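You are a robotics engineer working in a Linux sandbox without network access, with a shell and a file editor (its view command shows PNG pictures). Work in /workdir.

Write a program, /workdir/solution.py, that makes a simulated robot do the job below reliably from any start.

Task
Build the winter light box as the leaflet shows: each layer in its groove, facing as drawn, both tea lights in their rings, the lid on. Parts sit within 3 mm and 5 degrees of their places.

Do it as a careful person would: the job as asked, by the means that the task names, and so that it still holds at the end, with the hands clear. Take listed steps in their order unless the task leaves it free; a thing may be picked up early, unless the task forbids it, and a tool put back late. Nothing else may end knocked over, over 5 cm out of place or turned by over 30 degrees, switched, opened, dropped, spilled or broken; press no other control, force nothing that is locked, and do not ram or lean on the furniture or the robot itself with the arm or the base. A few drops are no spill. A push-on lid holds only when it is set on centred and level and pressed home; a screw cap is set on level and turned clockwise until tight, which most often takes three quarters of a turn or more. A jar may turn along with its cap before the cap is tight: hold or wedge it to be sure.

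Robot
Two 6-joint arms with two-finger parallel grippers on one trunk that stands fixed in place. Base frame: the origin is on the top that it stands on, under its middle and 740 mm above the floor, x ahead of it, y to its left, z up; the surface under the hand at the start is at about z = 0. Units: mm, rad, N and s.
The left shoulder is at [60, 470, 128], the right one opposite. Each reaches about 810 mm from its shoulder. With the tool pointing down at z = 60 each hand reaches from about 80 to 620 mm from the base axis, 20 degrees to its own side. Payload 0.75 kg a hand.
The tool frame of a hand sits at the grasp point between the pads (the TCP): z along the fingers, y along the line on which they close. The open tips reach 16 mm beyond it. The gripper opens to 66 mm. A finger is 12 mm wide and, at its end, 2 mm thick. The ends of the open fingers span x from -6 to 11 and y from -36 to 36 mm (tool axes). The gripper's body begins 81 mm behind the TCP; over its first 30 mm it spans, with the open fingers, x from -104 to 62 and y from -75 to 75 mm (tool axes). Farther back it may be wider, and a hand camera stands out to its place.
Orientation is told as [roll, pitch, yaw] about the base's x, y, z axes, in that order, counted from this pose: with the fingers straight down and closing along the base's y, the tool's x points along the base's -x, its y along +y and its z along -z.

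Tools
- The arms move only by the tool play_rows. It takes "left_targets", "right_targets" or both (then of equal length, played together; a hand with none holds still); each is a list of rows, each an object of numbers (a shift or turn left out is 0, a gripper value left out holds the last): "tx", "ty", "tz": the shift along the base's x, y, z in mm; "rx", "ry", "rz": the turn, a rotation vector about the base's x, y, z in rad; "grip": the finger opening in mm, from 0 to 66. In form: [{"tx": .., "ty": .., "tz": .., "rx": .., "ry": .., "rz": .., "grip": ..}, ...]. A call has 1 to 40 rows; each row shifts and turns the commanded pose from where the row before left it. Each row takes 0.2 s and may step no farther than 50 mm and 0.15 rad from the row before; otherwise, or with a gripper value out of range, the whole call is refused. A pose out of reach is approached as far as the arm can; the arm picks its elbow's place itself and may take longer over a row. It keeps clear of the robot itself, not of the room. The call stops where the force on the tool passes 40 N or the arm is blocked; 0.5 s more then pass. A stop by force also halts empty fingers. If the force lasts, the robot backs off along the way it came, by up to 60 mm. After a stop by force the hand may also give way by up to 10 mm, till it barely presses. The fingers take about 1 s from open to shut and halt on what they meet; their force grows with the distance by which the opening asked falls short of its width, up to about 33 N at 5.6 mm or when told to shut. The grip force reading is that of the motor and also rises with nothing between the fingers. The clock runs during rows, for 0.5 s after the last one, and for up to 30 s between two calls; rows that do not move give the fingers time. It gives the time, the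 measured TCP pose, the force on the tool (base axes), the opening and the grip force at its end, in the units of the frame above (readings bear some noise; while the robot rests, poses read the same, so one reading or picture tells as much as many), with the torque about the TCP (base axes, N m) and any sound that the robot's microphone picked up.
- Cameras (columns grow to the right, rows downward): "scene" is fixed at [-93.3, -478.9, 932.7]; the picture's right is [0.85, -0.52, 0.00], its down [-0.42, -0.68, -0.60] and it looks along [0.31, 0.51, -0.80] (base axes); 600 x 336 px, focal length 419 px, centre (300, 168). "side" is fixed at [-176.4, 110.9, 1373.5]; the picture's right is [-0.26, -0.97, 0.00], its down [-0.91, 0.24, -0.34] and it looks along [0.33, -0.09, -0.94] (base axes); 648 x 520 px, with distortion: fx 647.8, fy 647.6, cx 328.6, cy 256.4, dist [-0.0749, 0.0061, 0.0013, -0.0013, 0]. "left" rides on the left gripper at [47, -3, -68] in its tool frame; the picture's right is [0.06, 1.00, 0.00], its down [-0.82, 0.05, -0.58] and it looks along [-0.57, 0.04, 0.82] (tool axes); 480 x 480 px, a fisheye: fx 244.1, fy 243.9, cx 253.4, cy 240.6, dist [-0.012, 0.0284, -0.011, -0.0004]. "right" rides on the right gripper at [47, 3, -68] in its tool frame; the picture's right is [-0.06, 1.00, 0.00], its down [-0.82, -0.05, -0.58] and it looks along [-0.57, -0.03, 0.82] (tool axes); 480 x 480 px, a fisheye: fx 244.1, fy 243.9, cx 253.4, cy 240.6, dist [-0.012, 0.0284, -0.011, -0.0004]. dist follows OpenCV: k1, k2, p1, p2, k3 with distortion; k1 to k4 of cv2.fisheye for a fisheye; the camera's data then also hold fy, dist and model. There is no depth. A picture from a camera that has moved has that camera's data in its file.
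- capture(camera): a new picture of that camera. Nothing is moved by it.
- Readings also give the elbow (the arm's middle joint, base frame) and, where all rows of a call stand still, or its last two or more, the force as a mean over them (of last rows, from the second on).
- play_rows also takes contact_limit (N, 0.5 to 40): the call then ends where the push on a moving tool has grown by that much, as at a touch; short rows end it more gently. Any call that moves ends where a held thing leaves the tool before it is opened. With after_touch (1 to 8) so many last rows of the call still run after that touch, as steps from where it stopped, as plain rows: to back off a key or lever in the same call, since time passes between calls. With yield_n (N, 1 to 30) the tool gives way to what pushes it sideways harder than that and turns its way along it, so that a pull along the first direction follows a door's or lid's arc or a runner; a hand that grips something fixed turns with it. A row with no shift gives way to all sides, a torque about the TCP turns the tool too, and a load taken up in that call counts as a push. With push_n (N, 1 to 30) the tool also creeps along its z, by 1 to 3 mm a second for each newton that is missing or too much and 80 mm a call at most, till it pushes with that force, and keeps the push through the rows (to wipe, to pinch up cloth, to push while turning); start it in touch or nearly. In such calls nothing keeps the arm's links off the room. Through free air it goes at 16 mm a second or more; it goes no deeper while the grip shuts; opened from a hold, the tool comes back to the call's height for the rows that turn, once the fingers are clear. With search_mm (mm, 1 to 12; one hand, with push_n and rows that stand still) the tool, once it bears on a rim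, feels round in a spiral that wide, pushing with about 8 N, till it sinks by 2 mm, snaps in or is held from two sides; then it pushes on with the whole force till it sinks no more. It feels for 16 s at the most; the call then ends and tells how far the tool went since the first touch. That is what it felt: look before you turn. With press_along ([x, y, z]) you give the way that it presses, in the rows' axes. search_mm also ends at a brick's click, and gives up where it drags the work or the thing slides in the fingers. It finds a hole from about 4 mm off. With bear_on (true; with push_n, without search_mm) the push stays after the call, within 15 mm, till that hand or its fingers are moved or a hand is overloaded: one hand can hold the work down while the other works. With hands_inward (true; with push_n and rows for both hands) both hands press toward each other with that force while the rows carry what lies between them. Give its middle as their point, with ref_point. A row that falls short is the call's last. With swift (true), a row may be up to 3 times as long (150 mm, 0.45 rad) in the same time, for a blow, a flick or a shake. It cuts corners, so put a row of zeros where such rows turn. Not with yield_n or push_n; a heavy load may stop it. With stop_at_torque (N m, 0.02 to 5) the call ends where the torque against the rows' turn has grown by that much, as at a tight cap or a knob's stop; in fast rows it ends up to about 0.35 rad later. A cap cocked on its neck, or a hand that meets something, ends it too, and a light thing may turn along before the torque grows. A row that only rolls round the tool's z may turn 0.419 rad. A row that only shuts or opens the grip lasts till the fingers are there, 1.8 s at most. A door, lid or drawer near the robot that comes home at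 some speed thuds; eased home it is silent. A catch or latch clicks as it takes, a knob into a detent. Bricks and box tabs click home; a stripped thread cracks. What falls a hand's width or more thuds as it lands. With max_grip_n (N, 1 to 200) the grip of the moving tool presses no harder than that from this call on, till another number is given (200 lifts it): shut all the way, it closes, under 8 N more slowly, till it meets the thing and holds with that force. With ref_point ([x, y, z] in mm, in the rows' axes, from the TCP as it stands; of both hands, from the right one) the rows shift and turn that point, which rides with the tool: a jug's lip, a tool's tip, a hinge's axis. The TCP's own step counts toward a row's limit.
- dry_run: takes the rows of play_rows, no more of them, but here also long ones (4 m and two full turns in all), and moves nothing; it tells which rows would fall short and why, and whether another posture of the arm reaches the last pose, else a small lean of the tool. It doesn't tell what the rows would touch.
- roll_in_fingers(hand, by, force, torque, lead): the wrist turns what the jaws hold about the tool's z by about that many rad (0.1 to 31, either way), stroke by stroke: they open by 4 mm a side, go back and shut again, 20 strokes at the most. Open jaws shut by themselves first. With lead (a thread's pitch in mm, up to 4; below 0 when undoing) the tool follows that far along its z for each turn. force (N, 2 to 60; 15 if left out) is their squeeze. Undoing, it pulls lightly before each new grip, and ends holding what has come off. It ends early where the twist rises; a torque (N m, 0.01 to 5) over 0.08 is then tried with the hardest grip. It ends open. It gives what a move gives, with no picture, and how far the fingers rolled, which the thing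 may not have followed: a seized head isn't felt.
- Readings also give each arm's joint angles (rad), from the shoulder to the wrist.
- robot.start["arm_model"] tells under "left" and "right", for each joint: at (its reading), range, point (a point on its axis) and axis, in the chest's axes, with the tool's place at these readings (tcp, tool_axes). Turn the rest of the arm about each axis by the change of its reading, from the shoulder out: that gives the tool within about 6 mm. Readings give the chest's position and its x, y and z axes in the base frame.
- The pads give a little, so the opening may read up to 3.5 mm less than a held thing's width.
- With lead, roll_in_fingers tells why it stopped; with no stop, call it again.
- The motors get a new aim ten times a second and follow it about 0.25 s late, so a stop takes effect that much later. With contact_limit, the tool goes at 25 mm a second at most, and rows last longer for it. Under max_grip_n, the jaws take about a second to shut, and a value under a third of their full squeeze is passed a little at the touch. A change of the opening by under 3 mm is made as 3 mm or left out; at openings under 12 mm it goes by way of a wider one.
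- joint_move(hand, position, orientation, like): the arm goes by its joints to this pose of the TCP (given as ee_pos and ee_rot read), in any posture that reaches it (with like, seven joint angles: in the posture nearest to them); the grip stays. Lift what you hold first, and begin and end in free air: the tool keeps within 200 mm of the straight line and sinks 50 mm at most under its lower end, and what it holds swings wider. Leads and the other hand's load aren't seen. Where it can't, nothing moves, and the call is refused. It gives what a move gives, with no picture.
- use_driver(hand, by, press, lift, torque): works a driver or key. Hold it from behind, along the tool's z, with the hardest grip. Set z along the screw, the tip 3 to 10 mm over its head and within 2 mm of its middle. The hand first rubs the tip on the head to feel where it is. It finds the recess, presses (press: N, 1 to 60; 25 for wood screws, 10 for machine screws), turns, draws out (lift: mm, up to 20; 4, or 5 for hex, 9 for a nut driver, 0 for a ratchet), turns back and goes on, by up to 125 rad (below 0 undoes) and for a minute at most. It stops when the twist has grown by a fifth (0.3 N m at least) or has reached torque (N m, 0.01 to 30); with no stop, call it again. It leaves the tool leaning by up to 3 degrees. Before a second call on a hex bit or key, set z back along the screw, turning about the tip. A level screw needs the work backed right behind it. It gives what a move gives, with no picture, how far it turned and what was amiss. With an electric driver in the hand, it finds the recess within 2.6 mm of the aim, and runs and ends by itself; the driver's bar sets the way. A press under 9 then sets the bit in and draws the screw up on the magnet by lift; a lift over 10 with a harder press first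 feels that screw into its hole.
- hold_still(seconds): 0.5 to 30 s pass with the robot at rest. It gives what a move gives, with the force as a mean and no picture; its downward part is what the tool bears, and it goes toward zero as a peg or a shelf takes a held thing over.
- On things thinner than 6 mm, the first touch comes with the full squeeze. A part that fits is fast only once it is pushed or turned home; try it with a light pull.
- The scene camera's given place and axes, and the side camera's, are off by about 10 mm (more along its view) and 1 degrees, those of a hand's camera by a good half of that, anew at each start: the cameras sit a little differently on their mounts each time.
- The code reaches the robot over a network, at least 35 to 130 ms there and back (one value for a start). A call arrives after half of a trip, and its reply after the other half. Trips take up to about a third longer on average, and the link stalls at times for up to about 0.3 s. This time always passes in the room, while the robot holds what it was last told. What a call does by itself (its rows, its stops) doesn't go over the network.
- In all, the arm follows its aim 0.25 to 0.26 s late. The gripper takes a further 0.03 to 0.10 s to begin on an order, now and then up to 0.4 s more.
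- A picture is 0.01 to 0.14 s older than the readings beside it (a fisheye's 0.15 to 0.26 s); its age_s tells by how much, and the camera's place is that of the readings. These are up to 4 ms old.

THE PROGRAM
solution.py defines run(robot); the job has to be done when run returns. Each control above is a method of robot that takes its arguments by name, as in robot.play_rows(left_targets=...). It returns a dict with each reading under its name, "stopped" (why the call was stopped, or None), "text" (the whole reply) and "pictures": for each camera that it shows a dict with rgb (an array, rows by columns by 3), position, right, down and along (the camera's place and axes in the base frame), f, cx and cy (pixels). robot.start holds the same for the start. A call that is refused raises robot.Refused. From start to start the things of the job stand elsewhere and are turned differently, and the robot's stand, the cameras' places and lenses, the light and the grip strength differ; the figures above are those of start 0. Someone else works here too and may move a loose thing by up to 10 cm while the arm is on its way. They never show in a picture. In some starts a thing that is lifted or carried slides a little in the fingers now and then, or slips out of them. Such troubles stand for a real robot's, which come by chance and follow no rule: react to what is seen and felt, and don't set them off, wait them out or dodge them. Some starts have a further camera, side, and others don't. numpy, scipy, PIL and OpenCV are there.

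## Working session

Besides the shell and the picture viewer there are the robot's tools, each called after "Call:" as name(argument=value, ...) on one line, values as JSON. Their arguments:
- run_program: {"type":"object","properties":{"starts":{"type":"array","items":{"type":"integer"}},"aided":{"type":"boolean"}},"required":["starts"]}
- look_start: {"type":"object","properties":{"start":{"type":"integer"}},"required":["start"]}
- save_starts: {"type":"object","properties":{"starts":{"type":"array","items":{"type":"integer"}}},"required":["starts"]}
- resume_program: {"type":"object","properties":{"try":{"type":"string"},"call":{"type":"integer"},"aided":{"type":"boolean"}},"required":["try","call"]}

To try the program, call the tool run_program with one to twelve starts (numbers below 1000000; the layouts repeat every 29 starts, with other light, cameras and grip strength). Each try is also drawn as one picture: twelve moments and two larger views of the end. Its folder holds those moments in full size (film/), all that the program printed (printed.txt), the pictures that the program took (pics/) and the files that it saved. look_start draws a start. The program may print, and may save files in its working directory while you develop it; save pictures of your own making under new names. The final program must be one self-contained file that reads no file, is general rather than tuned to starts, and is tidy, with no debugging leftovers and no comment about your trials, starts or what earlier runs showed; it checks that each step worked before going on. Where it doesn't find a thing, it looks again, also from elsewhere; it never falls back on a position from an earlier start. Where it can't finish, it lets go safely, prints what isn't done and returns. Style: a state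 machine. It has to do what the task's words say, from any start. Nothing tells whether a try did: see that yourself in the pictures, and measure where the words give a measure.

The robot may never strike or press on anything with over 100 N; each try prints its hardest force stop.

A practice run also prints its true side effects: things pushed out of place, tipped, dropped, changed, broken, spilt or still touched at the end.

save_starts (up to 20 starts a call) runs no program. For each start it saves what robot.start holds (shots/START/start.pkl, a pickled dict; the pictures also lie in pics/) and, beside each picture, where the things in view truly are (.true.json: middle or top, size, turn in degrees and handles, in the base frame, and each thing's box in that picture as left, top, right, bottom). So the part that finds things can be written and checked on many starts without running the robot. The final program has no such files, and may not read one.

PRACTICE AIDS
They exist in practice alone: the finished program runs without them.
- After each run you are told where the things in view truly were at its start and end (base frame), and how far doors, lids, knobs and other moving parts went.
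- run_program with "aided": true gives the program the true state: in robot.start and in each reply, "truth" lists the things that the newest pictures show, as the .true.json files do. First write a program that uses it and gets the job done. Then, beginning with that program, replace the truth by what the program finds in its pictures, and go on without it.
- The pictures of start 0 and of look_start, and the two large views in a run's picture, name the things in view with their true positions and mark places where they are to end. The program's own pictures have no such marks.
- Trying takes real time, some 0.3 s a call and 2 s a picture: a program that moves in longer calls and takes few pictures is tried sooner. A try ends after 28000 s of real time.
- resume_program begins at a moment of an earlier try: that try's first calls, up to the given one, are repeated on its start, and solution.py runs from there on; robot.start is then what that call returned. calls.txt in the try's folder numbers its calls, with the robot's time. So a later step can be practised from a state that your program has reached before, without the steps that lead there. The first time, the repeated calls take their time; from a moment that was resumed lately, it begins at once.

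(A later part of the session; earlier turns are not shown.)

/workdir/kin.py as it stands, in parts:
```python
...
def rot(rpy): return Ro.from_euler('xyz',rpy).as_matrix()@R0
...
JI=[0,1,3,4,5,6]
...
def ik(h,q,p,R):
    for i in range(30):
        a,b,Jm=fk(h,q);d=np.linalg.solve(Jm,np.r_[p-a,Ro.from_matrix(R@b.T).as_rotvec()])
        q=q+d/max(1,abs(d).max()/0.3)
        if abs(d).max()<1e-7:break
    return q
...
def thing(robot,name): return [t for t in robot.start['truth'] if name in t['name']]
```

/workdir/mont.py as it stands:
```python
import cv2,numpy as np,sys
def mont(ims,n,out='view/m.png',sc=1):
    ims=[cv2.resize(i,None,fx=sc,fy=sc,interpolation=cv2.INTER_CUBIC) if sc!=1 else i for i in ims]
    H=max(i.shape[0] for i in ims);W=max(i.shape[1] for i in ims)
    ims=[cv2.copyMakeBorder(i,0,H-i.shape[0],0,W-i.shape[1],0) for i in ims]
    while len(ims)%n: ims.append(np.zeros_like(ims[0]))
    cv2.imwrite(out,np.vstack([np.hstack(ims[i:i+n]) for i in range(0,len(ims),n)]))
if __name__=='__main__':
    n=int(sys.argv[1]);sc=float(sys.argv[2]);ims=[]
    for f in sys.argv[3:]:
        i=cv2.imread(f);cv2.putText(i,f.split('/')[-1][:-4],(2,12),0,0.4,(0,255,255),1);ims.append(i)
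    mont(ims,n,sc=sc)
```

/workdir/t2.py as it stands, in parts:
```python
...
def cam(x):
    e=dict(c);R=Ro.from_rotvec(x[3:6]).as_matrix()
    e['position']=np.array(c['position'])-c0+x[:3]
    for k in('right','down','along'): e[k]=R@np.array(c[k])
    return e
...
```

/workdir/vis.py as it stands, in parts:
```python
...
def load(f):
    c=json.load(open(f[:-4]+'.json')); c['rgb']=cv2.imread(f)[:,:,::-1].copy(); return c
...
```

```bash
cd /workdir; cat > t4.py <<'E'
from kin import *
import sys,glob
np.set_printoptions(precision=1,suppress=True,linewidth=200)
L=pickle.load(open(sorted(glob.glob('runs/*/log.pkl'))[-1],'rb'))
q0=None
for k,h,p,R,o,tag in L:
    if k!='move' or tag in('geom',):continue
    q=np.array(o[h+'_joint angles'])[JI]
    q=ik(h,q,o[h+'_ee_pos'],rot(o[h+'_ee_rot']))
    qc=ik(h,q,p,R)
    if tag=='fingers': print(o['left_opening'],o['left_grasp_force']);continue
    if q0 is None:q0=qc;p0=p;print(q0)
    if tag=='joint':print(tag,(qc-q0)*1000,(q-q0)*1000)
    else: print(tag,p-p0,o[h+'_ee_pos']-p0,(qc-q)*1000)
E
python3 t4.py
```

```text
66.0 0.0
66.0 0.0
45.0 0.0
25.1 0.1
9.9 0.1
0.0 25.9
66.0 0.0
[ 1.2 -0.1  1.7  0.2  1.  -0.5]
approach [0. 0. 0.] [2.2 2.8 0.8] [ 13.7   6.8  -6.8 -16.8  -1.4   7.5]
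cart0 [1. 0. 0.] [2.1 2.8 0.6] [ 10.8   8.1  -9.1 -15.3   0.2   4.3]
cart0 [2. 0. 0.] [ 2.   2.4 -0.5] [  8.2   6.3 -10.  -15.9   0.4   7.4]
cart0 [3. 0. 0.] [ 1.7  2.1 -1.5] [  5.2   5.8 -12.4 -16.4   2.2   7.3]
cart0 [4. 0. 0.] [ 1.7  2.1 -1.6] [  2.6   7.  -14.2 -15.    3.3   4.4]
cart0 [5. 0. 0.] [ 1.7  2.1 -1.6] [  0.7   7.4 -14.3 -15.5   1.6   4.8]
cart0 [6. 0. 0.] [ 3.2  2.7 -1.7] [  2.8   8.4 -15.8 -16.7   1.5   7.3]
cart0 [5. 0. 0.] [ 3.3  2.6 -2.1] [  5.7   6.5 -15.  -18.3   1.8  10.9]
cart0 [4. 0. 0.] [ 3.3  2.5 -2.1] [  8.2   4.9 -13.1 -19.6   1.   13.8]
cart0 [3. 0. 0.] [ 3.4  2.5 -2.1] [ 11.2   3.4 -11.4 -21.1   0.1  17.1]
cart0 [2. 0. 0.] [ 3.5  2.4 -2.2] [ 13.1   0.9  -8.3 -19.8  -2.3  16.1]
cart0 [1. 0. 0.] [ 2.4  1.7 -2.1] [ 12.   -0.9  -5.9 -19.2  -2.5  14.7]
cart0 [0. 0. 0.] [ 2.2  1.7 -2.2] [ 14.1  -2.   -5.  -20.4  -2.8  17.3]
cart0 [-1.  0.  0.] [ 0.9  1.3 -2.8] [ 12.9  -3.   -5.9 -20.1  -0.6  16.4]
cart0 [-2.  0.  0.] [-0.1  1.1 -2.9] [ 12.6  -3.6  -5.6 -20.   -0.3  16.3]
cart0 [-3.  0.  0.] [-0.5  1.2 -3.6] [ 14.7  -5.   -6.  -22.   -0.3  17.8]
cart0 [-4.  0.  0.] [-1.9  0.6 -3.7] [ 12.4  -6.   -5.1 -19.8   1.   16.4]
cart0 [-5.  0.  0.] [-2.6  0.8 -4.5] [ 13.7  -7.3  -5.7 -20.7   0.3  16.6]
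cart0 [-6.  0.  0.] [-3.5  0.6 -4.6] [ 13.7  -8.   -5.2 -20.8   0.6  16.7]
cart0 [-5.  0.  0.] [-4.   0.5 -4.7] [  9.5  -6.5  -7.3 -18.7   2.1  12. ]
cart0 [-4.  0.  0.] [-4.   0.7 -4.8] [  6.8  -5.1  -8.8 -16.7   2.    8.6]
cart0 [-3.  0.  0.] [-4.1  0.7 -4.8] [  4.5  -3.5 -11.  -17.2   3.5   7. ]
cart0 [-2.  0.  0.] [-4.2  0.7 -4.8] [  2.1  -2.4 -12.3 -16.9   3.7   6.5]
cart0 [-1.  0.  0.] [-3.7  1.  -4.8] [  1.1  -0.9 -14.  -16.4   4.1   5.4]
cart0 [0. 0. 0.] [-2.4  1.4 -4.7] [  2.3  -0.  -14.7 -17.    3.6   6.8]
cart1 [0. 1. 0.] [-1.8  1.5 -4.8] [  2.9  -3.5 -11.  -17.2   3.2   9.1]
cart1 [0. 2. 0.] [-1.5  1.6 -4.7] [  2.6  -6.6  -7.2 -17.    2.6   8.6]
cart1 [0. 3. 0.] [-1.5  1.7 -4.8] [  1.6  -9.3  -4.5 -16.4   2.8   7.4]
cart1 [0. 4. 0.] [-1.2  3.  -6.5] [  2.1 -10.9  -7.4 -15.7   4.4   6.7]
cart1 [0. 5. 0.] [-1.4  4.2 -6.2] [  1.8 -10.   -7.5 -15.4   3.7   6.1]
cart1 [0. 6. 0.] [-1.9  5.  -6.9] [  0.9 -11.7  -7.3 -16.1   2.7   5.9]
cart1 [0. 5. 0.] [-1.9  5.1 -6.9] [  2.2  -8.4 -11.  -16.9   2.7   7.6]
cart1 [0. 4. 0.] [-1.9  5.2 -6.9] [  3.6  -5.1 -14.7 -17.6   2.8   9.2]
cart1 [0. 3. 0.] [-1.8  5.2 -6.8] [  5.   -2.3 -17.6 -18.4   2.4  11. ]
cart1 [0. 2. 0.] [-1.8  5.1 -6.7] [  6.1   0.5 -20.3 -19.    2.2  12.2]
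cart1 [0. 1. 0.] [-1.7  5.  -6.5] [  6.8   4.6 -24.9 -18.5   5.2  12.6]
cart1 [0. 0. 0.] [-1.5  4.4 -5.2] [  8.    6.5 -23.1 -19.1   2.2  13.2]
cart1 [ 0. -1.  0.] [-0.8  3.  -4.5] [  9.2   5.9 -20.7 -19.5   2.4  15.9]
cart1 [ 0. -2.  0.] [-0.1  1.9 -3.8] [  9.8   6.8 -20.  -17.6   4.   13.3]
cart1 [ 0. -3.  0.] [ 0.1  1.6 -4. ] [ 11.1   8.5 -22.7 -18.4   4.6  15.1]
cart1 [ 0. -4.  0.] [ 0.9  0.  -3.3] [ 12.5   6.  -17.5 -18.7   1.7  14.2]
cart1 [ 0. -5.  0.] [ 0.9 -0.1 -3.1] [ 13.5   8.8 -20.  -19.2   1.2  15.3]
cart1 [ 0. -6.  0.] [ 0.5 -2.1 -3.9] [ 11.9   4.6 -17.2 -19.6   0.3  14.3]
cart1 [ 0. -5.  0.] [ 0.5 -2.2 -3.8] [ 10.7   1.3 -13.2 -18.8  -0.2  12.6]
cart1 [ 0. -4.  0.] [ 0.5 -2.3 -3.8] [  9.4  -2.   -9.4 -18.   -0.4  11. ]
cart1 [ 0. -3.  0.] [ 0.4 -2.2 -3.8] [  8.1  -4.5  -6.5 -17.3  -0.4   9.4]
cart1 [ 0. -2.  0.] [ 0.2 -1.6 -4.8] [  6.7  -6.8  -6.6 -15.8   0.5   6.1]
cart1 [ 0. -1.  0.] [ 0.  -1.1 -5.7] [  5.2  -9.4  -6.  -14.2   1.    4.3]
cart1 [0. 0. 0.] [-0.4 -0.2 -6.9] [  4.7 -11.7  -6.4 -15.3  -0.1   5.9]
cart2 [0. 0. 1.] [-0.5 -0.1 -6.9] [  4.6 -11.7  -9.8 -15.8   3.3   6.7]
cart2 [0. 0. 2.] [-0.9  0.4 -6.8] [  4.5 -11.3 -12.6 -16.6   3.2   6.7]
cart2 [0. 0. 3.] [-1.2  0.8 -6.9] [  5.3 -11.3 -16.1 -19.5   4.2  10.5]
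cart2 [0. 0. 4.] [-1.2  1.  -6.9] [  5.3 -13.2 -15.9 -18.5   2.   10.2]
cart2 [0. 0. 5.] [-1.6  1.2 -6.4] [  4.7 -12.3 -18.6 -19.    3.6  11.1]
cart2 [0. 0. 6.] [-1.5  1.1 -5.3] [  4.8 -12.6 -17.9 -18.9   3.2  11.1]
cart2 [0. 0. 5.] [-1.4  1.  -5. ] [  3.9 -12.1 -14.2 -15.7   0.2   7.7]
cart2 [0. 0. 4.] [-0.9  0.7 -4.4] [  5.2 -10.9 -11.4 -17.    0.1   8.8]
cart2 [0. 0. 3.] [-0.9  0.8 -4.4] [  5.3 -10.2  -8.8 -16.6  -3.1   8. ]
cart2 [0. 0. 2.] [-0.7  0.5 -4.1] [  5.7 -10.5  -4.5 -16.7  -6.3   7.6]
cart2 [0. 0. 1.] [-0.7  0.5 -4.1] [  5.7 -10.1  -1.6 -16.2  -9.5   6.6]
cart2 [0. 0. 0.] [-0.4  0.3 -4.8] [  5.6  -9.5  -1.9 -15.2  -7.    6. ]
cart2 [ 0.  0. -1.] [-0.5  0.  -4.8] [  4.8  -8.7  -0.1 -14.4  -7.2   6.2]
cart2 [ 0.  0. -2.] [-0.4  0.2 -5.8] [  5.3  -8.3  -0.6 -14.7  -7.2   6.9]
cart2 [ 0.  0. -3.] [-0.3 -0.1 -6. ] [  5.1  -7.8   0.9 -14.4  -6.9   7.9]
cart2 [ 0.  0. -4.] [-0.4  0.4 -7.3] [  5.4  -6.3  -1.8 -14.8  -5.8   8.7]
cart2 [ 0.  0. -5.] [-0.4  0.2 -7.7] [  5.4  -6.2  -0.2 -15.1  -6.5   8.5]
cart2 [ 0.  0. -6.] [-0.4  0.6 -8.9] [  5.6  -5.6  -1.2 -14.7  -7.1   8.7]
cart2 [ 0.  0. -5.] [-0.4  0.6 -9. ] [  5.1  -5.8  -4.7 -14.   -2.9   6.8]
cart2 [ 0.  0. -4.] [-0.5  0.7 -9. ] [  5.   -5.8  -8.1 -14.5   0.4   7.6]
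cart2 [ 0.  0. -3.] [-0.9  1.3 -9.2] [  5.4  -6.7  -9.8 -15.9  -2.1  11. ]
cart2 [ 0.  0. -2.] [-1.5  1.9 -9.6] [  4.9  -6.6 -13.6 -16.7  -2.   11.7]
cart2 [ 0.  0. -1.] [-1.7  2.1 -9.6] [  5.3  -7.6 -15.2 -18.2  -2.3  13.3]
cart2 [0. 0. 0.] [-1.5  2.2 -8.7] [  6.   -7.6 -15.6 -18.5  -2.1  14.1]
joint [ 2.  4. -4.  4.  4.  4.] [ -5.5   6.8  13.8  22.8   4.3 -12.9]
joint [ 4.  8. -8.  8.  8.  8.] [ -5.4   8.1   7.4  22.8  12.  -11.6]
joint [  6.  12. -12.  12.  12.  12.] [-5.4  8.   6.3 28.7 12.3 -6. ]
joint [  8.  16. -16.  16.  16.  16.] [-5.4 11.3  2.7 32.4 16.3 -3.5]
joint [ 10.  20. -20.  20.  20.  20.] [-3.3 16.9 -3.4 34.3 23.2  0.3]
joint [ 12.  24. -24.  24.  24.  24.] [-1.5 17.4 -4.6 43.8 23.1  4.7]
joint [ 14.  28. -28.  28.  28.  28.] [-1.9 21.7 -7.3 48.5 26.7  4.3]
joint [ 16.  32. -32.  32.  32.  32.] [  2.4  26.2 -14.7  47.1  32.9  13.2]
joint [ 14.  28. -28.  28.  28.  28.] [  4.4  27.4 -16.   47.2  33.   14.9]
joint [ 12.  24. -24.  24.  24.  24.] [  3.9  27.6 -15.9  41.6  29.4  13.8]
joint [ 10.  20. -20.  20.  20.  20.] [  3.6  26.6 -14.4  39.3  21.1  13.4]
joint [  8.  16. -16.  16.  16.  16.] [  2.8  26.9 -13.2  39.9  20.8   0.7]
joint [  6.  12. -12.  12.  12.  12.] [ 4.4 25.1 -6.3 30.8 16.   1.6]
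joint [ 4.  8. -8.  8.  8.  8.] [ 1.  21.3 -0.5 30.2  9.4 -4.3]
joint [ 2.  4. -4.  4.  4.  4.] [ -1.7  19.7  -0.1  31.2   8.1 -13.1]
joint [ 0. -0.  0. -0. -0.  0.] [ -1.7  15.8   0.7  15.7   7.7 -11.8]
joint [-2. -4.  4. -4. -4. -4.] [ -2.1   8.9   7.2   9.8  -0.2 -11.5]
joint [-4. -8.  8. -8. -8. -8.] [ -4.2   7.5   7.    8.9   1.  -16.9]
joint [ -6. -12.  12. -12. -12. -12.] [-10.3   2.3  15.   11.2  -6.4 -29.2]
joint [ -8. -16.  16. -16. -16. -16.] [-13.2  -2.7  18.7   7.9 -13.6 -33.1]
joint [-10. -20.  20. -20. -20. -20.] [-11.8  -5.7  22.2  -5.6 -16.1 -29.6]
joint [-12. -24.  24. -24. -24. -24.] [-17.2 -13.3  27.8  -1.5 -18.1 -42.2]
joint [-14. -28.  28. -28. -28. -28.] [-20.3 -13.4  29.   -2.1 -20.9 -46.4]
joint [-16. -32.  32. -32. -32. -32.] [-21.  -16.8  32.3 -10.6 -23.  -48.3]
joint [-14. -28.  28. -28. -28. -28.] [-21.4 -16.2  31.3 -12.2 -23.2 -43.4]
joint [-12. -24.  24. -24. -24. -24.] [-21.6 -16.4  31.7  -5.1 -23.2 -44. ]
joint [-10. -20.  20. -20. -20. -20.] [-20.8 -16.9  32.6  -6.1 -23.8 -36.8]
joint [ -8. -16.  16. -16. -16. -16.] [-17.8 -17.2  31.7  -6.3 -16.8 -29.7]
joint [ -6. -12.  12. -12. -12. -12.] [-18.4 -17.   31.7   7.  -16.2 -31.6]
joint [-4. -8.  8. -8. -8. -8.] [-18.  -12.9  27.4   9.  -10.4 -28. ]
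joint [-2. -4.  4. -4. -4. -4.] [-14.  -10.   21.9   9.4  -3.9 -19.9]
joint [ 0. -0.  0. -0. -0.  0.] [-12.3  -4.1  15.9  11.4   1.6 -16. ]
joint [ 2.  4. -4.  4.  4.  4.] [ -9.2  -2.8  15.1  15.1   3.9 -12.9]
joint [ 4.  8. -8.  8.  8.  8.] [ -8.3  -1.3  12.9  23.1   4.8 -10.3]
joint [  6.  12. -12.  12.  12.  12.] [-7.   4.9  9.8 27.2  6.7 -5.8]
joint [  8.  16. -16.  16.  16.  16.] [-2.9 10.2  2.2 26.7 15.3  2.1]
joint [ 10.  20. -20.  20.  20.  20.] [-0.8 10.1  3.1 28.1 15.9  7.5]
joint [ 12.  24. -24.  24.  24.  24.] [ 3.  14.5 -0.3 30.6 19.1 12. ]
joint [ 14.  28. -28.  28.  28.  28.] [ 3.  21.  -4.3 46.7 25.2 12.6]
joint [ 16.  32. -32.  32.  32.  32.] [  3.2  25.6 -11.   48.4  32.5  14.4]
joint [ 14.  28. -28.  28.  28.  28.] [  2.3  26.3 -12.4  47.7  28.4  13.8]
joint [ 12.  24. -24.  24.  24.  24.] [  2.8  25.9 -11.9  42.9  27.7  10.7]
joint [ 10.  20. -20.  20.  20.  20.] [  3.2  25.8 -11.7  41.7  22.7   9.7]
joint [  8.  16. -16.  16.  16.  16.] [  2.5  25.9 -10.6  36.8  21.8   8.1]
joint [  6.  12. -12.  12.  12.  12.] [ 3.3 20.9  0.2 33.6  9.1  1.9]
joint [ 4.  8. -8.  8.  8.  8.] [ 2.  21.5 -0.8 22.2 10.3  1.1]
joint [ 2.  4. -4.  4.  4.  4.] [-0.7 17.2  1.  23.1  9.1 -6.5]
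joint [-0. -0.  0. -0. -0.  0.] [ -2.2  14.    3.2  22.1   5.4 -13.3]
hold [0. 0. 0.] [-2.5 -0.5 -6.9] [  2.  -12.1  -5.6 -20.   -3.8  12.1]
hold [0. 0. 0.] [-2.4 -0.2 -6.9] [  2.6 -11.4  -6.5 -20.3  -3.8  12.8]
hold [0. 0. 0.] [-2.3  0.1 -6.8] [  3.2 -10.6  -7.1 -20.6  -4.2  13.5]
```

```bash
cd /workdir; mkdir -p src; cat > src/10_geometry.py <<'E'
# ---------------------------------------------------------------------------
# Poses
# ---------------------------------------------------------------------------
X, Y, Z = np.eye(3)
TOOL_DOWN = np.diag([-1.0, 1.0, -1.0])


def turn(vector):
    return cv2.Rodrigues(np.asarray(vector, float))[0]


def turn_vector(matrix):
    return Rotation.from_matrix(matrix).as_rotvec()


def pose(position=(0, 0, 0), axes=np.eye(3)):
    T = np.eye(4)
    T[:3, :3], T[:3, 3] = axes, position
    return T


def flat_pose(x, y, yaw, z=0.0):
    return pose((x, y, z), turn(Z * yaw))


def inverse(T):
    return pose(-T[:3, :3].T @ T[:3, 3], T[:3, :3].T)


def apply(T, points):
    return np.asarray(points, float) @ T[:3, :3].T + T[:3, 3]


def nudged(T, delta):
    """T shifted and turned in its own axes."""
    return T @ pose(delta[:3], turn(delta[3:]))


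def offset(T0, T1):
    """The delta with nudged(T0, delta) == T1."""
    D = inverse(T0) @ T1
    return np.r_[D[:3, 3], turn_vector(D[:3, :3])]


def yaw_of(T):
    return math.atan2(T[1, 0], T[0, 0])


def tilt_of(T):
    return math.acos(min(1.0, T[2, 2]))


def wrap(angle, period=2 * math.pi):
    return (angle + period / 2) % period - period / 2


def spread(shift, degrees):
    """Covariance of a pose delta from its standard deviations in mm and degrees."""
    return np.diag(np.r_[np.broadcast_to(shift, 3), np.radians(np.broadcast_to(degrees, 3))] ** 2)


def unit(v):
    return v / (np.linalg.norm(v, axis=-1, keepdims=True) + 1e-12)
E
cat > src/20_camera.py <<'E'
# ---------------------------------------------------------------------------
# Pictures
# ---------------------------------------------------------------------------
class Picture:
    """One camera picture with its lens model and the maps that fitting needs."""
    BINS = 8

    def __init__(self, data):
        self.rgb = np.asarray(data["rgb"]).astype(np.float32)
        self.height, self.width = self.rgb.shape[:2]
        self.focal = np.array([data["f"], data.get("fy", data["f"])], float)
        self.centre = np.array([data["cx"], data["cy"]], float)
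        self.dist = np.asarray(data.get("dist", np.zeros(5)), float)
        self.fisheye = data.get("model") == "fisheye"
        u, _, vt = np.linalg.svd(np.array([data["right"], data["down"], data["along"]], float).T)
        self.stated = pose(data["position"], u @ vt)
        self.smooth = cv2.GaussianBlur(self.rgb, (0, 0), 0.7)
        self.usable = np.zeros((self.height, self.width), np.uint8)
        self.usable[3:-3, 3:-3] = 1
        if self.fisheye:
            v, u = np.indices(self.usable.shape)
            self.usable[np.hypot(u - self.centre[0], v - self.centre[1]) > FISHEYE_RADIUS] = 0
        self._edge_maps = {}

    def project(self, q):
        """Pixels of points in the camera's axes."""
        k = self.dist
        if self.fisheye:
            r = np.hypot(q[..., 0], q[..., 1]) + 1e-9
            t = np.minimum(np.arctan2(r, q[..., 2]), 1.6)
            t2 = t * t
            m = q[..., :2] * (t * (1 + t2 * (k[0] + t2 * (k[1] + t2 * (k[2] + t2 * k[3])))) / r)[..., None]
        else:
            m = np.clip(q[..., :2] / np.maximum(q[..., 2:], 1e-3), -1.5, 1.5)
            x, y = m[..., 0], m[..., 1]
            r2 = x * x + y * y
            g = 1 + r2 * (k[0] + r2 * (k[1] + r2 * k[4]))
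            m = np.stack([x * g + 2 * k[2] * x * y + k[3] * (r2 + 2 * x * x),
                          y * g + k[2] * (r2 + 2 * y * y) + 2 * k[3] * x * y], -1)
        return m * self.focal + self.centre

    def project_slope(self, q):
        """Pixels, and how they change with the points."""
        uv = self.project(q)
        return uv, np.stack([(self.project(q + 0.01 * e) - uv) * 100 for e in (X, Y, Z)], -1)

    def rays(self, uv):
        """Unit directions of pixels in the camera's axes."""
        uv = np.asarray(uv, float).reshape(-1, 1, 2)
        K = np.array([[self.focal[0], 0, self.centre[0]], [0, self.focal[1], self.centre[1]], Z])
        m = (cv2.fisheye.undistortPoints if self.fisheye else cv2.undistortPoints)(uv, K, self.dist)
        return unit(np.c_[m.reshape(-1, 2), np.ones(len(m))])

    def lookup(self, image, uv):
        """Nearest pixels of a map; points outside the picture take its border."""
        return image[np.clip(np.rint(uv[..., 1]), 0, self.height - 1).astype(int),
                     np.clip(np.rint(uv[..., 0]), 0, self.width - 1).astype(int)]

    def sees(self, uv):
        return self.lookup(self.usable, uv) > 0

    def profiles(self, uv, normal, reach):
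        """Colour change along short lines across edges: steps, strength, signed change."""
        steps = np.arange(-reach - 0.5, reach + 0.6, 0.5)
        along = normal[:, ::-1] * [1, -1]
        line = uv[:, None] + normal[:, None] * steps[None, :, None]
        colour = sum(cv2.remap(self.smooth, (line + k * along[:, None]).astype(np.float32), None,
                               cv2.INTER_CUBIC, borderMode=cv2.BORDER_REPLICATE) for k in (-1.2, 0, 1.2)) / 3
        change = colour[:, 2:] - colour[:, :-2]
        strength = np.linalg.norm(change, axis=2) * self.sees(line[:, 1:-1])
        return steps[1:-1], strength, colour[:, 1:-1]

    def edge_maps(self, blur):
        """For each edge direction, how near each pixel is to an edge of that direction."""
        if "sharp" not in self._edge_maps:
            level = np.log(cv2.GaussianBlur(self.rgb, (0, 0), 1.0) + 25)
            gx, gy = (cv2.Sobel(level, cv2.CV_32F, i, 1 - i, scale=0.125) for i in (1, 0))
            xx, yy, xy = (gx * gx).sum(2), (gy * gy).sum(2), (gx * gy).sum(2)
            size = np.sqrt(np.hypot(xx - yy, 2 * xy)) * self.usable
            size = size * size / (size * size + 0.05 ** 2)
            angle = np.arctan2(2 * xy, xx - yy)
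            self._edge_maps["sharp"] = [size * np.maximum(np.cos(angle - 2 * np.pi * b / self.BINS), 0) ** 4
                                        for b in range(self.BINS)]
        if blur not in self._edge_maps:
            maps = np.stack([cv2.GaussianBlur(m.astype(np.float32), (0, 0), blur)
                             for m in self._edge_maps["sharp"]], -1)
            self._edge_maps[blur] = np.sqrt(maps)
        return self._edge_maps[blur]
E
cat > src/30_fit.py <<'E'
# ---------------------------------------------------------------------------
# Fitting wire models to pictures
# ---------------------------------------------------------------------------
class Shape:
    """Points along a thing's edges, and boxes that stand for its bulk."""

    def __init__(self):
        self.points, self.tangents = np.zeros((0, 3)), np.zeros((0, 3))
        self.boxes = np.zeros((0, 2, 3))

    def add(self, points, tangents):
        self.points = np.vstack([self.points, points])
        self.tangents = np.vstack([self.tangents, np.broadcast_to(tangents, np.shape(points))])

    def line(self, a, b, count):
        a, b = np.array(a, float), np.array(b, float)
        self.add(a + np.outer((np.arange(count) + 0.5) / count, b - a), unit(b - a))

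    def path(self, corners, step):
        for a, b in zip(corners, corners[1:]):
            self.line(a, b, max(1, round(math.dist(a, b) / step)))

    def circle(self, centre, radius, count):
        a = np.arange(count) * 2 * np.pi / count
        self.add(centre + radius * np.c_[np.cos(a), np.sin(a), 0 * a], np.c_[-np.sin(a), np.cos(a), 0 * a])

    def box(self, a, b):
        self.boxes = np.vstack([self.boxes, [[np.minimum(a, b), np.maximum(a, b)]]])

    def edges_from(self, eye):
        return self.points, self.tangents

    def hides(self, eye, points, margin):
        """Which of the points lie behind this shape (all in its own axes)."""
        if not len(self.boxes):
            return np.zeros(len(points), bool)
        ray = points - eye
        ray = 1 / np.where(np.abs(ray) < 1e-9, 1e-9, ray)
        low = (self.boxes[:, 0] - margin - eye) * ray[:, None]
        high = (self.boxes[:, 1] + margin - eye) * ray[:, None]
        enter, leave = np.minimum(low, high).max(2), np.maximum(low, high).min(2)
        return ((enter < leave) & (enter < 1) & (leave > 0)).any(1)


class Node:
    """A pose to be estimated, of a thing (with a shape) or of a camera (with a picture).

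    It is given relative to its parent node, or to the base frame if it has none."""

    def __init__(self, T, cov=None, shape=None, picture=None, parent=None):
        self.T, self.cov, self.shape, self.picture, self.parent = T, cov, shape, picture, parent

    @property
    def world(self):
        return self.T if self.parent is None else self.parent.world @ self.T

    def chain(self):
        return [self] + (self.parent.chain() if self.parent else [])


def point_slopes(node, world_points):
    """How points that ride on a node move with that node's delta, in base axes."""
    T = node.world
    R, arm = T[:3, :3], world_points - T[:3, 3]
    return np.concatenate([np.broadcast_to(R, (len(arm), 3, 3)),
                           np.cross(R.T[None], arm[:, None]).transpose(0, 2, 1)], 2)


class Sighting:
    """The edge points of one thing that one camera should see."""

    def __init__(self, camera, thing, others=()):
        self.camera, self.thing = camera, thing
        eye = camera.world[:3, 3]
        own_eye = apply(inverse(thing.world), eye)
        points, tangents = thing.shape.edges_from(own_eye)
        keep = camera.picture.sees(camera.picture.project(apply(inverse(camera.world) @ thing.world, points)))
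        keep[keep] = ~thing.shape.hides(own_eye, points[keep], -0.15)
        for other in others:
            if other is not thing and keep.any():
                into = inverse(other.world)
                keep[keep] = ~other.shape.hides(apply(into, eye), apply(into @ thing.world, points[keep]), -0.15)
        keep &= np.linalg.norm(np.cross(tangents, unit(points - own_eye)), axis=1) > 0.15
        self.points, self.tangents = points[keep], tangents[keep]

    def linearise(self, free):
        """Pixels, edge normals and the pixels' slopes for the deltas of the free nodes."""
        view = inverse(self.camera.world)
        world = apply(self.thing.world, self.points)
        uv, slope = self.camera.picture.project_slope(apply(view, world))
        slope = slope @ view[:3, :3]
        along = unit(np.einsum("nij,nj->ni", slope, self.tangents @ self.thing.world[:3, :3].T))
        J = np.zeros((len(uv), 2, 6 * len(free)))
        for i, node in enumerate(free):
            sign = (node in self.thing.chain()) - (node in self.camera.chain())
            if sign:
                J[:, :, 6 * i:6 * i + 6] = sign * slope @ point_slopes(node, world)
        return uv, along[:, ::-1] * [-1, 1], J


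def search(node, sightings, rounds=((6, 1500), (3, 700), (1.5, 500))):
    """Coarse fit: tries poses of one node from its prior and moves it to the best one."""
    sightings = [s for s in sightings if len(s.points)]
    if not sightings:
        return
    rng = np.random.default_rng(0)
    root = np.linalg.cholesky(node.cov + 1e-12 * np.eye(6))
    parts = []
    for s in sightings:
        uv, normal, J = s.linearise([node])
        pick = rng.permutation(len(uv))[:max(40, 500 * len(uv) // sum(len(k.points) for k in sightings))]
        bins = np.rint(np.arctan2(normal[:, 1], normal[:, 0]) / np.pi * Picture.BINS).astype(int) % Picture.BINS
        parts.append((s.camera.picture, uv[pick], bins[pick], J[pick] @ root))
    seeds, width = np.zeros((1, 6)), 1.1
    for blur, count in rounds:
        for _ in range(3):
            tries = np.vstack([seeds, seeds[rng.integers(len(seeds), size=count)] + width * rng.normal(size=(count, 6))])
            score, total = 0.0, 0
            for picture, uv, bins, J in parts:
                at = uv + (tries @ J.reshape(-1, 6).T).reshape(len(tries), -1, 2)
                u = np.clip(at[..., 0] + 0.5, 0, picture.width - 1).astype(int)
                v = np.clip(at[..., 1] + 0.5, 0, picture.height - 1).astype(int)
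                score, total = score + picture.edge_maps(blur)[v, u, bins].sum(1), total + len(uv)
            score = score / total - 0.0015 * (tries ** 2).sum(1)
            seeds, width = tries[np.argsort(-score)[:25]], width * 0.68
    node.T = nudged(node.T, root @ seeds[0])


def refine(free, sightings, priors=None, widths=(3.0, 2.0, 1.3, 0.9, 0.7, 0.7)):
    """Fine fit: pulls the models' edges onto the pictures' edges.

    Moves the free nodes and returns their covariance. Each sighting is given `support`,
    the share of its points that lie on an edge."""
    priors = priors or [n.T for n in free]
    stiffness = block_diag(*[np.linalg.inv(n.cov + 1e-12 * np.eye(6)) for n in free])
    information = stiffness
    for s in sightings:
        s.support = 0.0
    sightings = [s for s in sightings if len(s.points)]
    for width in widths:
        rows, found, worth = [], [], []
        for s in sightings:
            uv, normal, J = s.linearise(free)
            steps, strength, colour = s.camera.picture.profiles(uv, normal, math.ceil(2.5 * width + 1))
            before, here, after = strength[:, :-2], strength[:, 1:-1], strength[:, 2:]
            contrast = here / (colour[:, 1:-1].mean(2) + 25)
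            peak = (here > before) & (here >= after) & (before > 0) & (after > 0)
            found.append(steps[1:-1] + 0.25 * (before - after) / np.minimum(before - 2 * here + after, -1e-6))
            worth.append(peak * contrast ** 2 / (contrast ** 2 + 0.07 ** 2))
            rows.append(np.einsum("ni,nij->nj", normal, J))
        if not rows:
            break
        A, found, worth = np.vstack(rows), np.vstack(found), np.vstack(worth)
        away = np.concatenate([offset(p, n.T) for p, n in zip(priors, free)])
        delta = np.zeros(len(away))
        for _ in range(5):
            gap = np.where(worth > 0, found - (A @ delta)[:, None], 0)
            share = worth * np.exp(-0.5 * (gap / width) ** 2)
            share /= share.sum(1, keepdims=True) + 0.15
            weight = share.sum(1) / (2.0 * width) ** 2
            pull = (share * gap).sum(1) / (2.0 * width) ** 2
            information = stiffness + (A.T * weight) @ A
            delta += np.linalg.solve(information, A.T @ pull - stiffness @ (away + delta))
        for i, node in enumerate(free):
            node.T = nudged(node.T, delta[6 * i:6 * i + 6])
        first = 0
        for s in sightings:
            part = slice(first, first + len(s.points))
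            s.hit = (worth[part] * (np.abs(gap[part]) < 0.9)).max(1) > 0.3
            s.gap = (share[part] * gap[part]).sum(1) / (share[part].sum(1) + 1e-9)
            s.support, first = s.hit.mean(), part.stop
    return np.linalg.inv(information)
E
cat > src/00_head.py <<'E'
import math

import cv2
import numpy as np
from scipy.linalg import block_diag
from scipy.spatial.transform import Rotation

FISHEYE_RADIUS = 268
E
cat > dev.py <<'E'
import glob,pickle,sys,time,json
for _f in sorted(glob.glob('/workdir/src/*.py')): exec(compile(open(_f).read(),_f,'exec'))
from mont import mont
np.set_printoptions(precision=2,suppress=True,linewidth=200)
def draw(cam,sights,sc=2,crop=None,gain=1.2):
    im=cv2.resize(np.clip(cam.picture.rgb[:,:,::-1]*gain,0,255).astype(np.uint8),None,fx=sc,fy=sc,interpolation=cv2.INTER_CUBIC)
    for s in sights:
        if s.camera is not cam or not len(s.points): continue
        uv,n,_=s.linearise([])
        hit=getattr(s,'hit',np.ones(len(uv),bool))
        for (u,v),k in zip((uv+.5)*sc-.5,hit): cv2.circle(im,(int(round(u*4)),int(round(v*4))),4,(0,255,0) if k else (255,0,255),-1,cv2.LINE_AA,2)
    if crop: im=im[crop[1]*sc:crop[3]*sc,crop[0]*sc:crop[2]*sc]
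    return im
def deg(d): return np.r_[d[:3],np.degrees(d[3:])]
E
python3 -c "
import cv2,numpy as np
for s in (0,2,6):
  im=cv2.imread(f'shots/{s}/pics/000_right.png').astype(float).mean(2);v,u=np.indices(im.shape);r=np.hypot(u-253.4,v-240.6)
  print([int(im[(abs(r-k)<1)&(v<200)].mean()) for k in range(250,300,2)])
"
cat > t5.py <<'E'
from dev import *
def case_shape(p):
    xb,zb,g0,pitch,gw,yt,yw,cw,ch,rx,ry,ri,ro,rz=p
    s=Shape();top=107
    s.box((-80,-70,6),(80,70,zb))
    s.line((-80,-58,zb),(-80,58,zb),20);s.line((80,-70,zb),(80,70,zb),24)
    for k in(1,-1):
        s.box((-80,k*yw,zb),(xb,k*70,top))
        s.line((xb+2,k*70,zb),(80,k*70,zb),12)
        s.line((-80,k*70,top),(xb,k*70,top),24)
        for x in(-80,xb):
            s.line((x,k*70,zb),(x,k*70,top),16);s.line((x,k*yt,zb),(x,k*yt,top-ch),16);s.line((x,k*70,top),(x,k*yw,top),2)
        e=[-80]+[g0+i*pitch+j*gw/2 for i in range(7) for j in(-1,1)]+[xb]
        for a,b in zip(e[::2],e[1::2]):
            s.box((a,k*yt,zb),(b,k*yw,top-ch));s.box((a+cw,k*yt,top-ch),(b-cw,k*yw,top))
            s.line((a+cw,k*yt,top),(b-cw,k*yt,top),2)
            s.line((a+cw,k*yt,top),(a+cw,k*yw,top),2);s.line((b-cw,k*yt,top),(b-cw,k*yw,top),2)
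        for x in e[1:-1]: s.line((x,k*yt,zb+5),(x,k*yt,top-ch-1),8)
        for i in range(7): s.line((g0+i*pitch-2.5,k*yw,top),(g0+i*pitch+2.5,k*yw,top),2)
        s.circle(np.array([rx,k*ry,rz]),ri,24);s.circle(np.array([rx,k*ry,rz]),ro,24)
    return s
def mask_dark(pic):
    d=(pic.smooth.max(2)<62)&((pic.smooth.max(2)-pic.smooth.min(2))<14)
    d=cv2.morphologyEx(d.astype(np.uint8),cv2.MORPH_OPEN,np.ones((7,7),np.uint8))
    pic.usable[cv2.dilate(d,np.ones((7,7),np.uint8))>0]=0
P0=np.array([16.7,14,-70.7,13,4,58,64,1.7,4,55,34,20,24.5,18])
if __name__=='__main__':
    L=pickle.load(open('runs/005_start0/log.pkl','rb'))
    case=Node(pose((225,30,0)),shape=case_shape(P0));ims=[];cams=[]
    for k,h,p,R,o,tag in L:
        if k!='pic' or tag not in('geom','approach'):continue
        t=time.time()
        pic=Picture(o['pictures'][h]);mask_dark(pic)
        cam=Node(pic.stated,spread(7,3.),picture=pic)
        search(cam,[Sighting(cam,case)]);d0=deg(offset(pic.stated,cam.T))
        s=Sighting(cam,case);refine([cam],[s],[pic.stated]);s=Sighting(cam,case);C=refine([cam],[s],[pic.stated],(1,.7,.7))
        print(d0,deg(offset(pic.stated,cam.T)),deg(np.sqrt(np.diag(C))),round(s.support,2),len(s.points),round(time.time()-t,2))
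        ims.append(draw(cam,[s],2,(60,0,440,380)));cams.append((o['pictures'][h],cam.T))
    mont(ims[:6],3,sc=0.8);pickle.dump(cams,open('cams.pkl','wb'))
E
python3 t5.py
```

```text
[135, 136, 137, 138, 138, 137, 135, 134, 133, 131, 131, 131, 128, 45, 0, 0, 0, 0, 0, 0, 0, 0, 0, 0, 0]
[129, 130, 132, 133, 134, 134, 131, 130, 129, 126, 125, 122, 118, 35, 0, 0, 0, 0, 0, 0, 0, 0, 0, 0, 0]
[141, 143, 143, 146, 148, 151, 152, 153, 150, 147, 143, 140, 134, 44, 0, 0, 0, 0, 0, 0, 0, 0, 0, 0, 0]
[ 1.9  -6.95 -2.68  3.05  1.    2.39] [ 3.09 -6.48 -2.14  3.23  0.99  2.2 ] [0.39 0.47 0.27 0.12 0.08 0.1 ] 0.92 516 0.58
[ 1.71 -5.57 -3.1   2.96  2.65  1.99] [ 2.39 -6.38 -2.71  2.68  2.56  1.94] [0.24 0.34 0.14 0.11 0.08 0.07] 0.84 548 0.5
[ 1.86 -6.25 -3.6   2.42  2.48  1.62] [ 1.96 -4.89 -2.84  3.07  2.52  1.61] [0.24 0.39 0.19 0.13 0.08 0.07] 0.88 565 0.47
[ 1.81 -5.93 -1.15  3.07  1.94  2.55] [ 2.9  -6.37 -1.31  2.84  1.77  2.43] [0.16 0.25 0.13 0.1  0.06 0.06] 0.8 530 0.46
[ 0.35 -6.03 -0.87  0.81  3.22  2.48] [ 1.32 -4.78 -0.44  1.19  3.07  2.4 ] [0.28 0.36 0.19 0.1  0.09 0.09] 0.86 501 0.47
[-1.26 -5.75  0.82 -0.73  2.71  2.08] [-1.13 -6.07  1.09 -0.9   2.7   2.02] [0.47 0.27 0.21 0.1  0.12 0.12] 0.87 419 0.44
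[-1.01 -5.03  1.89 -1.37  1.94  2.01] [-0.79 -5.26  1.9  -1.45  2.    1.81] [0.33 0.18 0.13 0.07 0.1  0.09] 0.88 622 0.41
[ 1.33 -6.03 -3.49  3.78  0.45  0.5 ] [ 2.4  -7.54 -4.25  3.54  0.07  0.3 ] [0.73 1.   0.3  0.26 0.19 0.09] 0.88 446 0.21
[ 2.61 -1.69 -2.99  3.81  2.29  1.13] [ 2.18 -5.19 -3.31  3.23  2.5   0.78] [0.87 0.88 0.43 0.17 0.17 0.14] 0.86 439 0.2
[ 1.83 -4.05 -5.24  1.71  3.37  2.26] [ 3.   -2.04 -3.03  2.22  3.15  2.3 ] [0.92 1.1  1.15 0.2  0.2  0.17] 0.89 338 0.18
```

View /workdir/view/m.png

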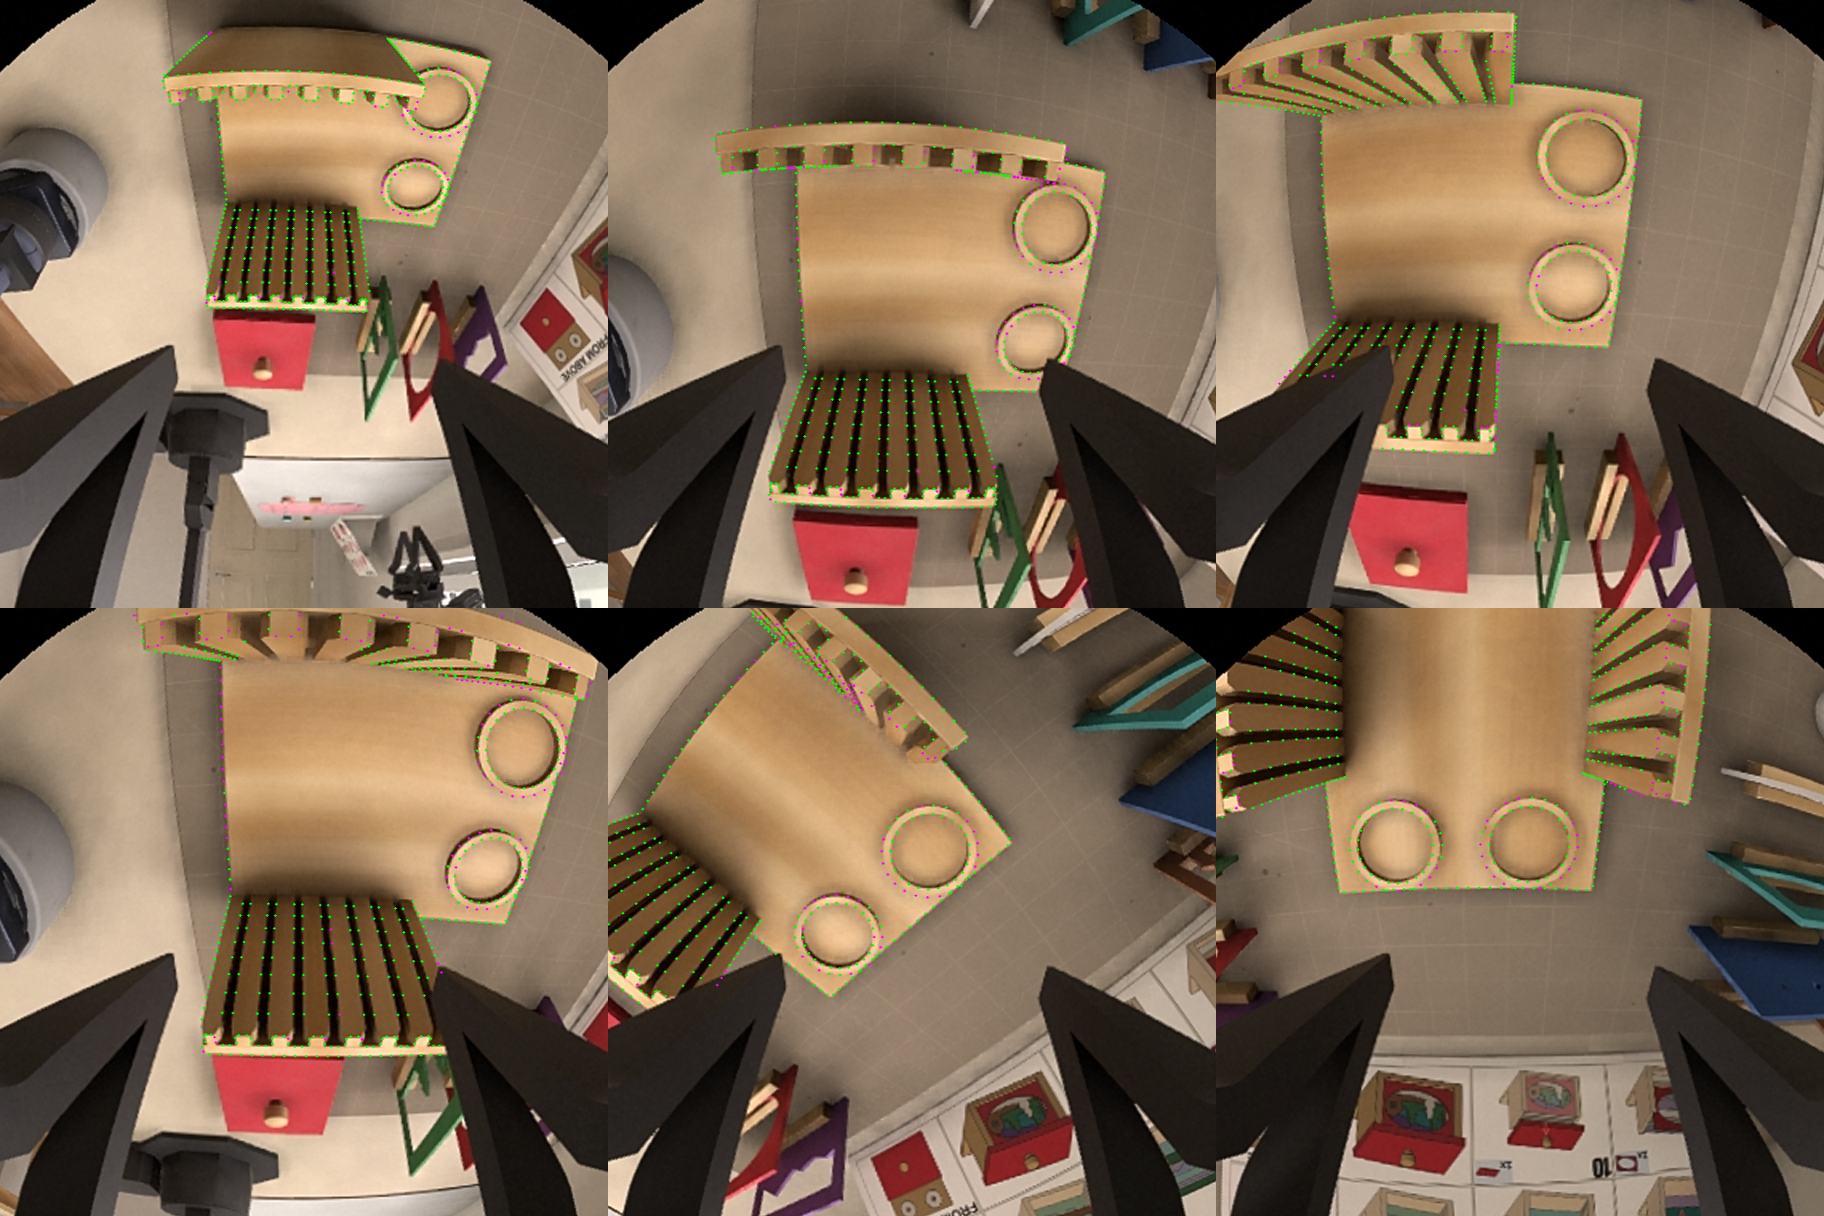

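```bash
cd /workdir; cat > ba.py <<'E'
from dev import *
from scipy.optimize import least_squares
def measure(cam,thing,others=(),reach=2):
    """indices of visible model points, measured edge positions and normals"""
    s=Sighting(cam,thing,others)
    allp=thing.shape.edges_from(apply(inverse(thing.world),cam.world[:3,3]))[0]
    idx=np.array([np.argmin(np.abs(allp-p).sum(1)) for p in s.points],int)
    if not len(idx): return idx,np.zeros((0,2)),np.zeros((0,2)),np.zeros(0)
    uv,n,_=s.linearise([])
    st,S,col=cam.picture.profiles(uv,n,reach+1)
    b,h,a=S[:,:-2],S[:,1:-1],S[:,2:]
    c=h/(col[:,1:-1].mean(2)+25);pk=(h>b)&(h>=a)&(a>0)&(b>0)
    f=st[1:-1]+.25*(b-a)/np.minimum(b-2*h+a,-1e-6)
    w=pk*c*c/(c*c+.07**2)*np.exp(-.5*(np.where(pk,f,0)/(reach/1.5))**2)
    j=w.argmax(1);r=np.arange(len(j));ok=w[r,j]>.2
    return idx[ok],(uv+n*f[r,j][:,None])[ok],n[ok],w[r,j][ok]
def ba(shapefn,p,cams,T=np.eye(4),others=(),freecam=True,intr=False,iters=4,sig=3.,reach=2,freeobj=False):
    p0=np.array(p,float);p=p0.copy();K=np.zeros(3)
    for it in range(iters):
        th=Node(T,shape=shapefn(p));M=[measure(c,th,others,reach) for c in cams]
        n=len(p)
        def res(x):
            sh=shapefn(x[:n]);out=[(x[:n]-p0)/sig*.3,x[n:n+3]*(0.001 if intr else 100)]
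            for i,(c,(idx,m,nr,w)) in enumerate(zip(cams,M)):
                Tc=nudged(c.T,x[n+3+6*i:n+9+6*i]*[1,1,1,.01,.01,.01]) if freecam else c.T
                P=sh.edges_from(apply(inverse(T),c.T[:3,3]))[0]
                uv=c.picture.project(apply(inverse(Tc)@T,P[idx]))
                uv=(uv-c.picture.centre)*(1+x[n]/244)+c.picture.centre+x[n+1:n+3]
                out.append(((uv-m)*nr).sum(1))
                if freecam: out.append(x[n+3+6*i:n+9+6*i]*.02)
            return np.concatenate(out)
        r=least_squares(res,np.r_[p,K,np.zeros(6*len(cams)*freecam)],loss='cauchy',f_scale=.3,max_nfev=15)
        p=r.x[:n]
        if freecam:
            for i,c in enumerate(cams): c.T=nudged(c.T,r.x[n+3+6*i:n+9+6*i]*[1,1,1,.01,.01,.01])
        print(p,r.x[n:n+3],'med',np.median(abs(r.fun)).round(3))
    return p
E
cat > t6.py <<'E'
from ba import *
from t5 import case_shape,mask_dark,P0
cams=[]
for d,T in pickle.load(open('cams.pkl','rb')):
    pic=Picture(d);mask_dark(pic);cams.append(Node(T,picture=pic))
print('xb,zb,g0,pitch,gw,yt,yw,cw,ch,rx,ry,ri,ro,rz')
p=ba(case_shape,P0,cams,pose((225,30,0)),iters=3)
p=ba(case_shape,p,cams,pose((225,30,0)),iters=2,intr=True)
E
time python3 t6.py
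```

```text
xb,zb,g0,pitch,gw,yt,yw,cw,ch,rx,ry,ri,ro,rz
[ 16.04  13.27 -71.16  13.03   3.75  58.51  64.05   2.03   4.07  54.16  34.09  19.88  23.47  18.44] [-0. -0.  0.] med 0.129
[ 16.04  13.36 -71.17  13.04   3.75  58.55  64.06   2.03   4.09  54.15  34.11  19.89  23.42  18.52] [0. 0. 0.] med 0.122
[ 16.04  13.37 -71.18  13.04   3.75  58.56  64.06   2.03   4.05  54.15  34.11  19.89  23.41  18.52] [0. 0. 0.] med 0.121
[ 16.06  13.3  -71.17  13.04   3.75  58.56  64.07   2.03   4.11  54.14  34.11  19.88  23.41  18.48] [0.23 0.45 0.47] med 0.121
[ 16.06  13.25 -71.17  13.04   3.75  58.56  64.07   2.04   4.18  54.14  34.11  19.88  23.4   18.45] [0.33 0.51 0.56] med 0.126
real	0m25.309s
user	0m26.429s
sys	0m0.323s
```

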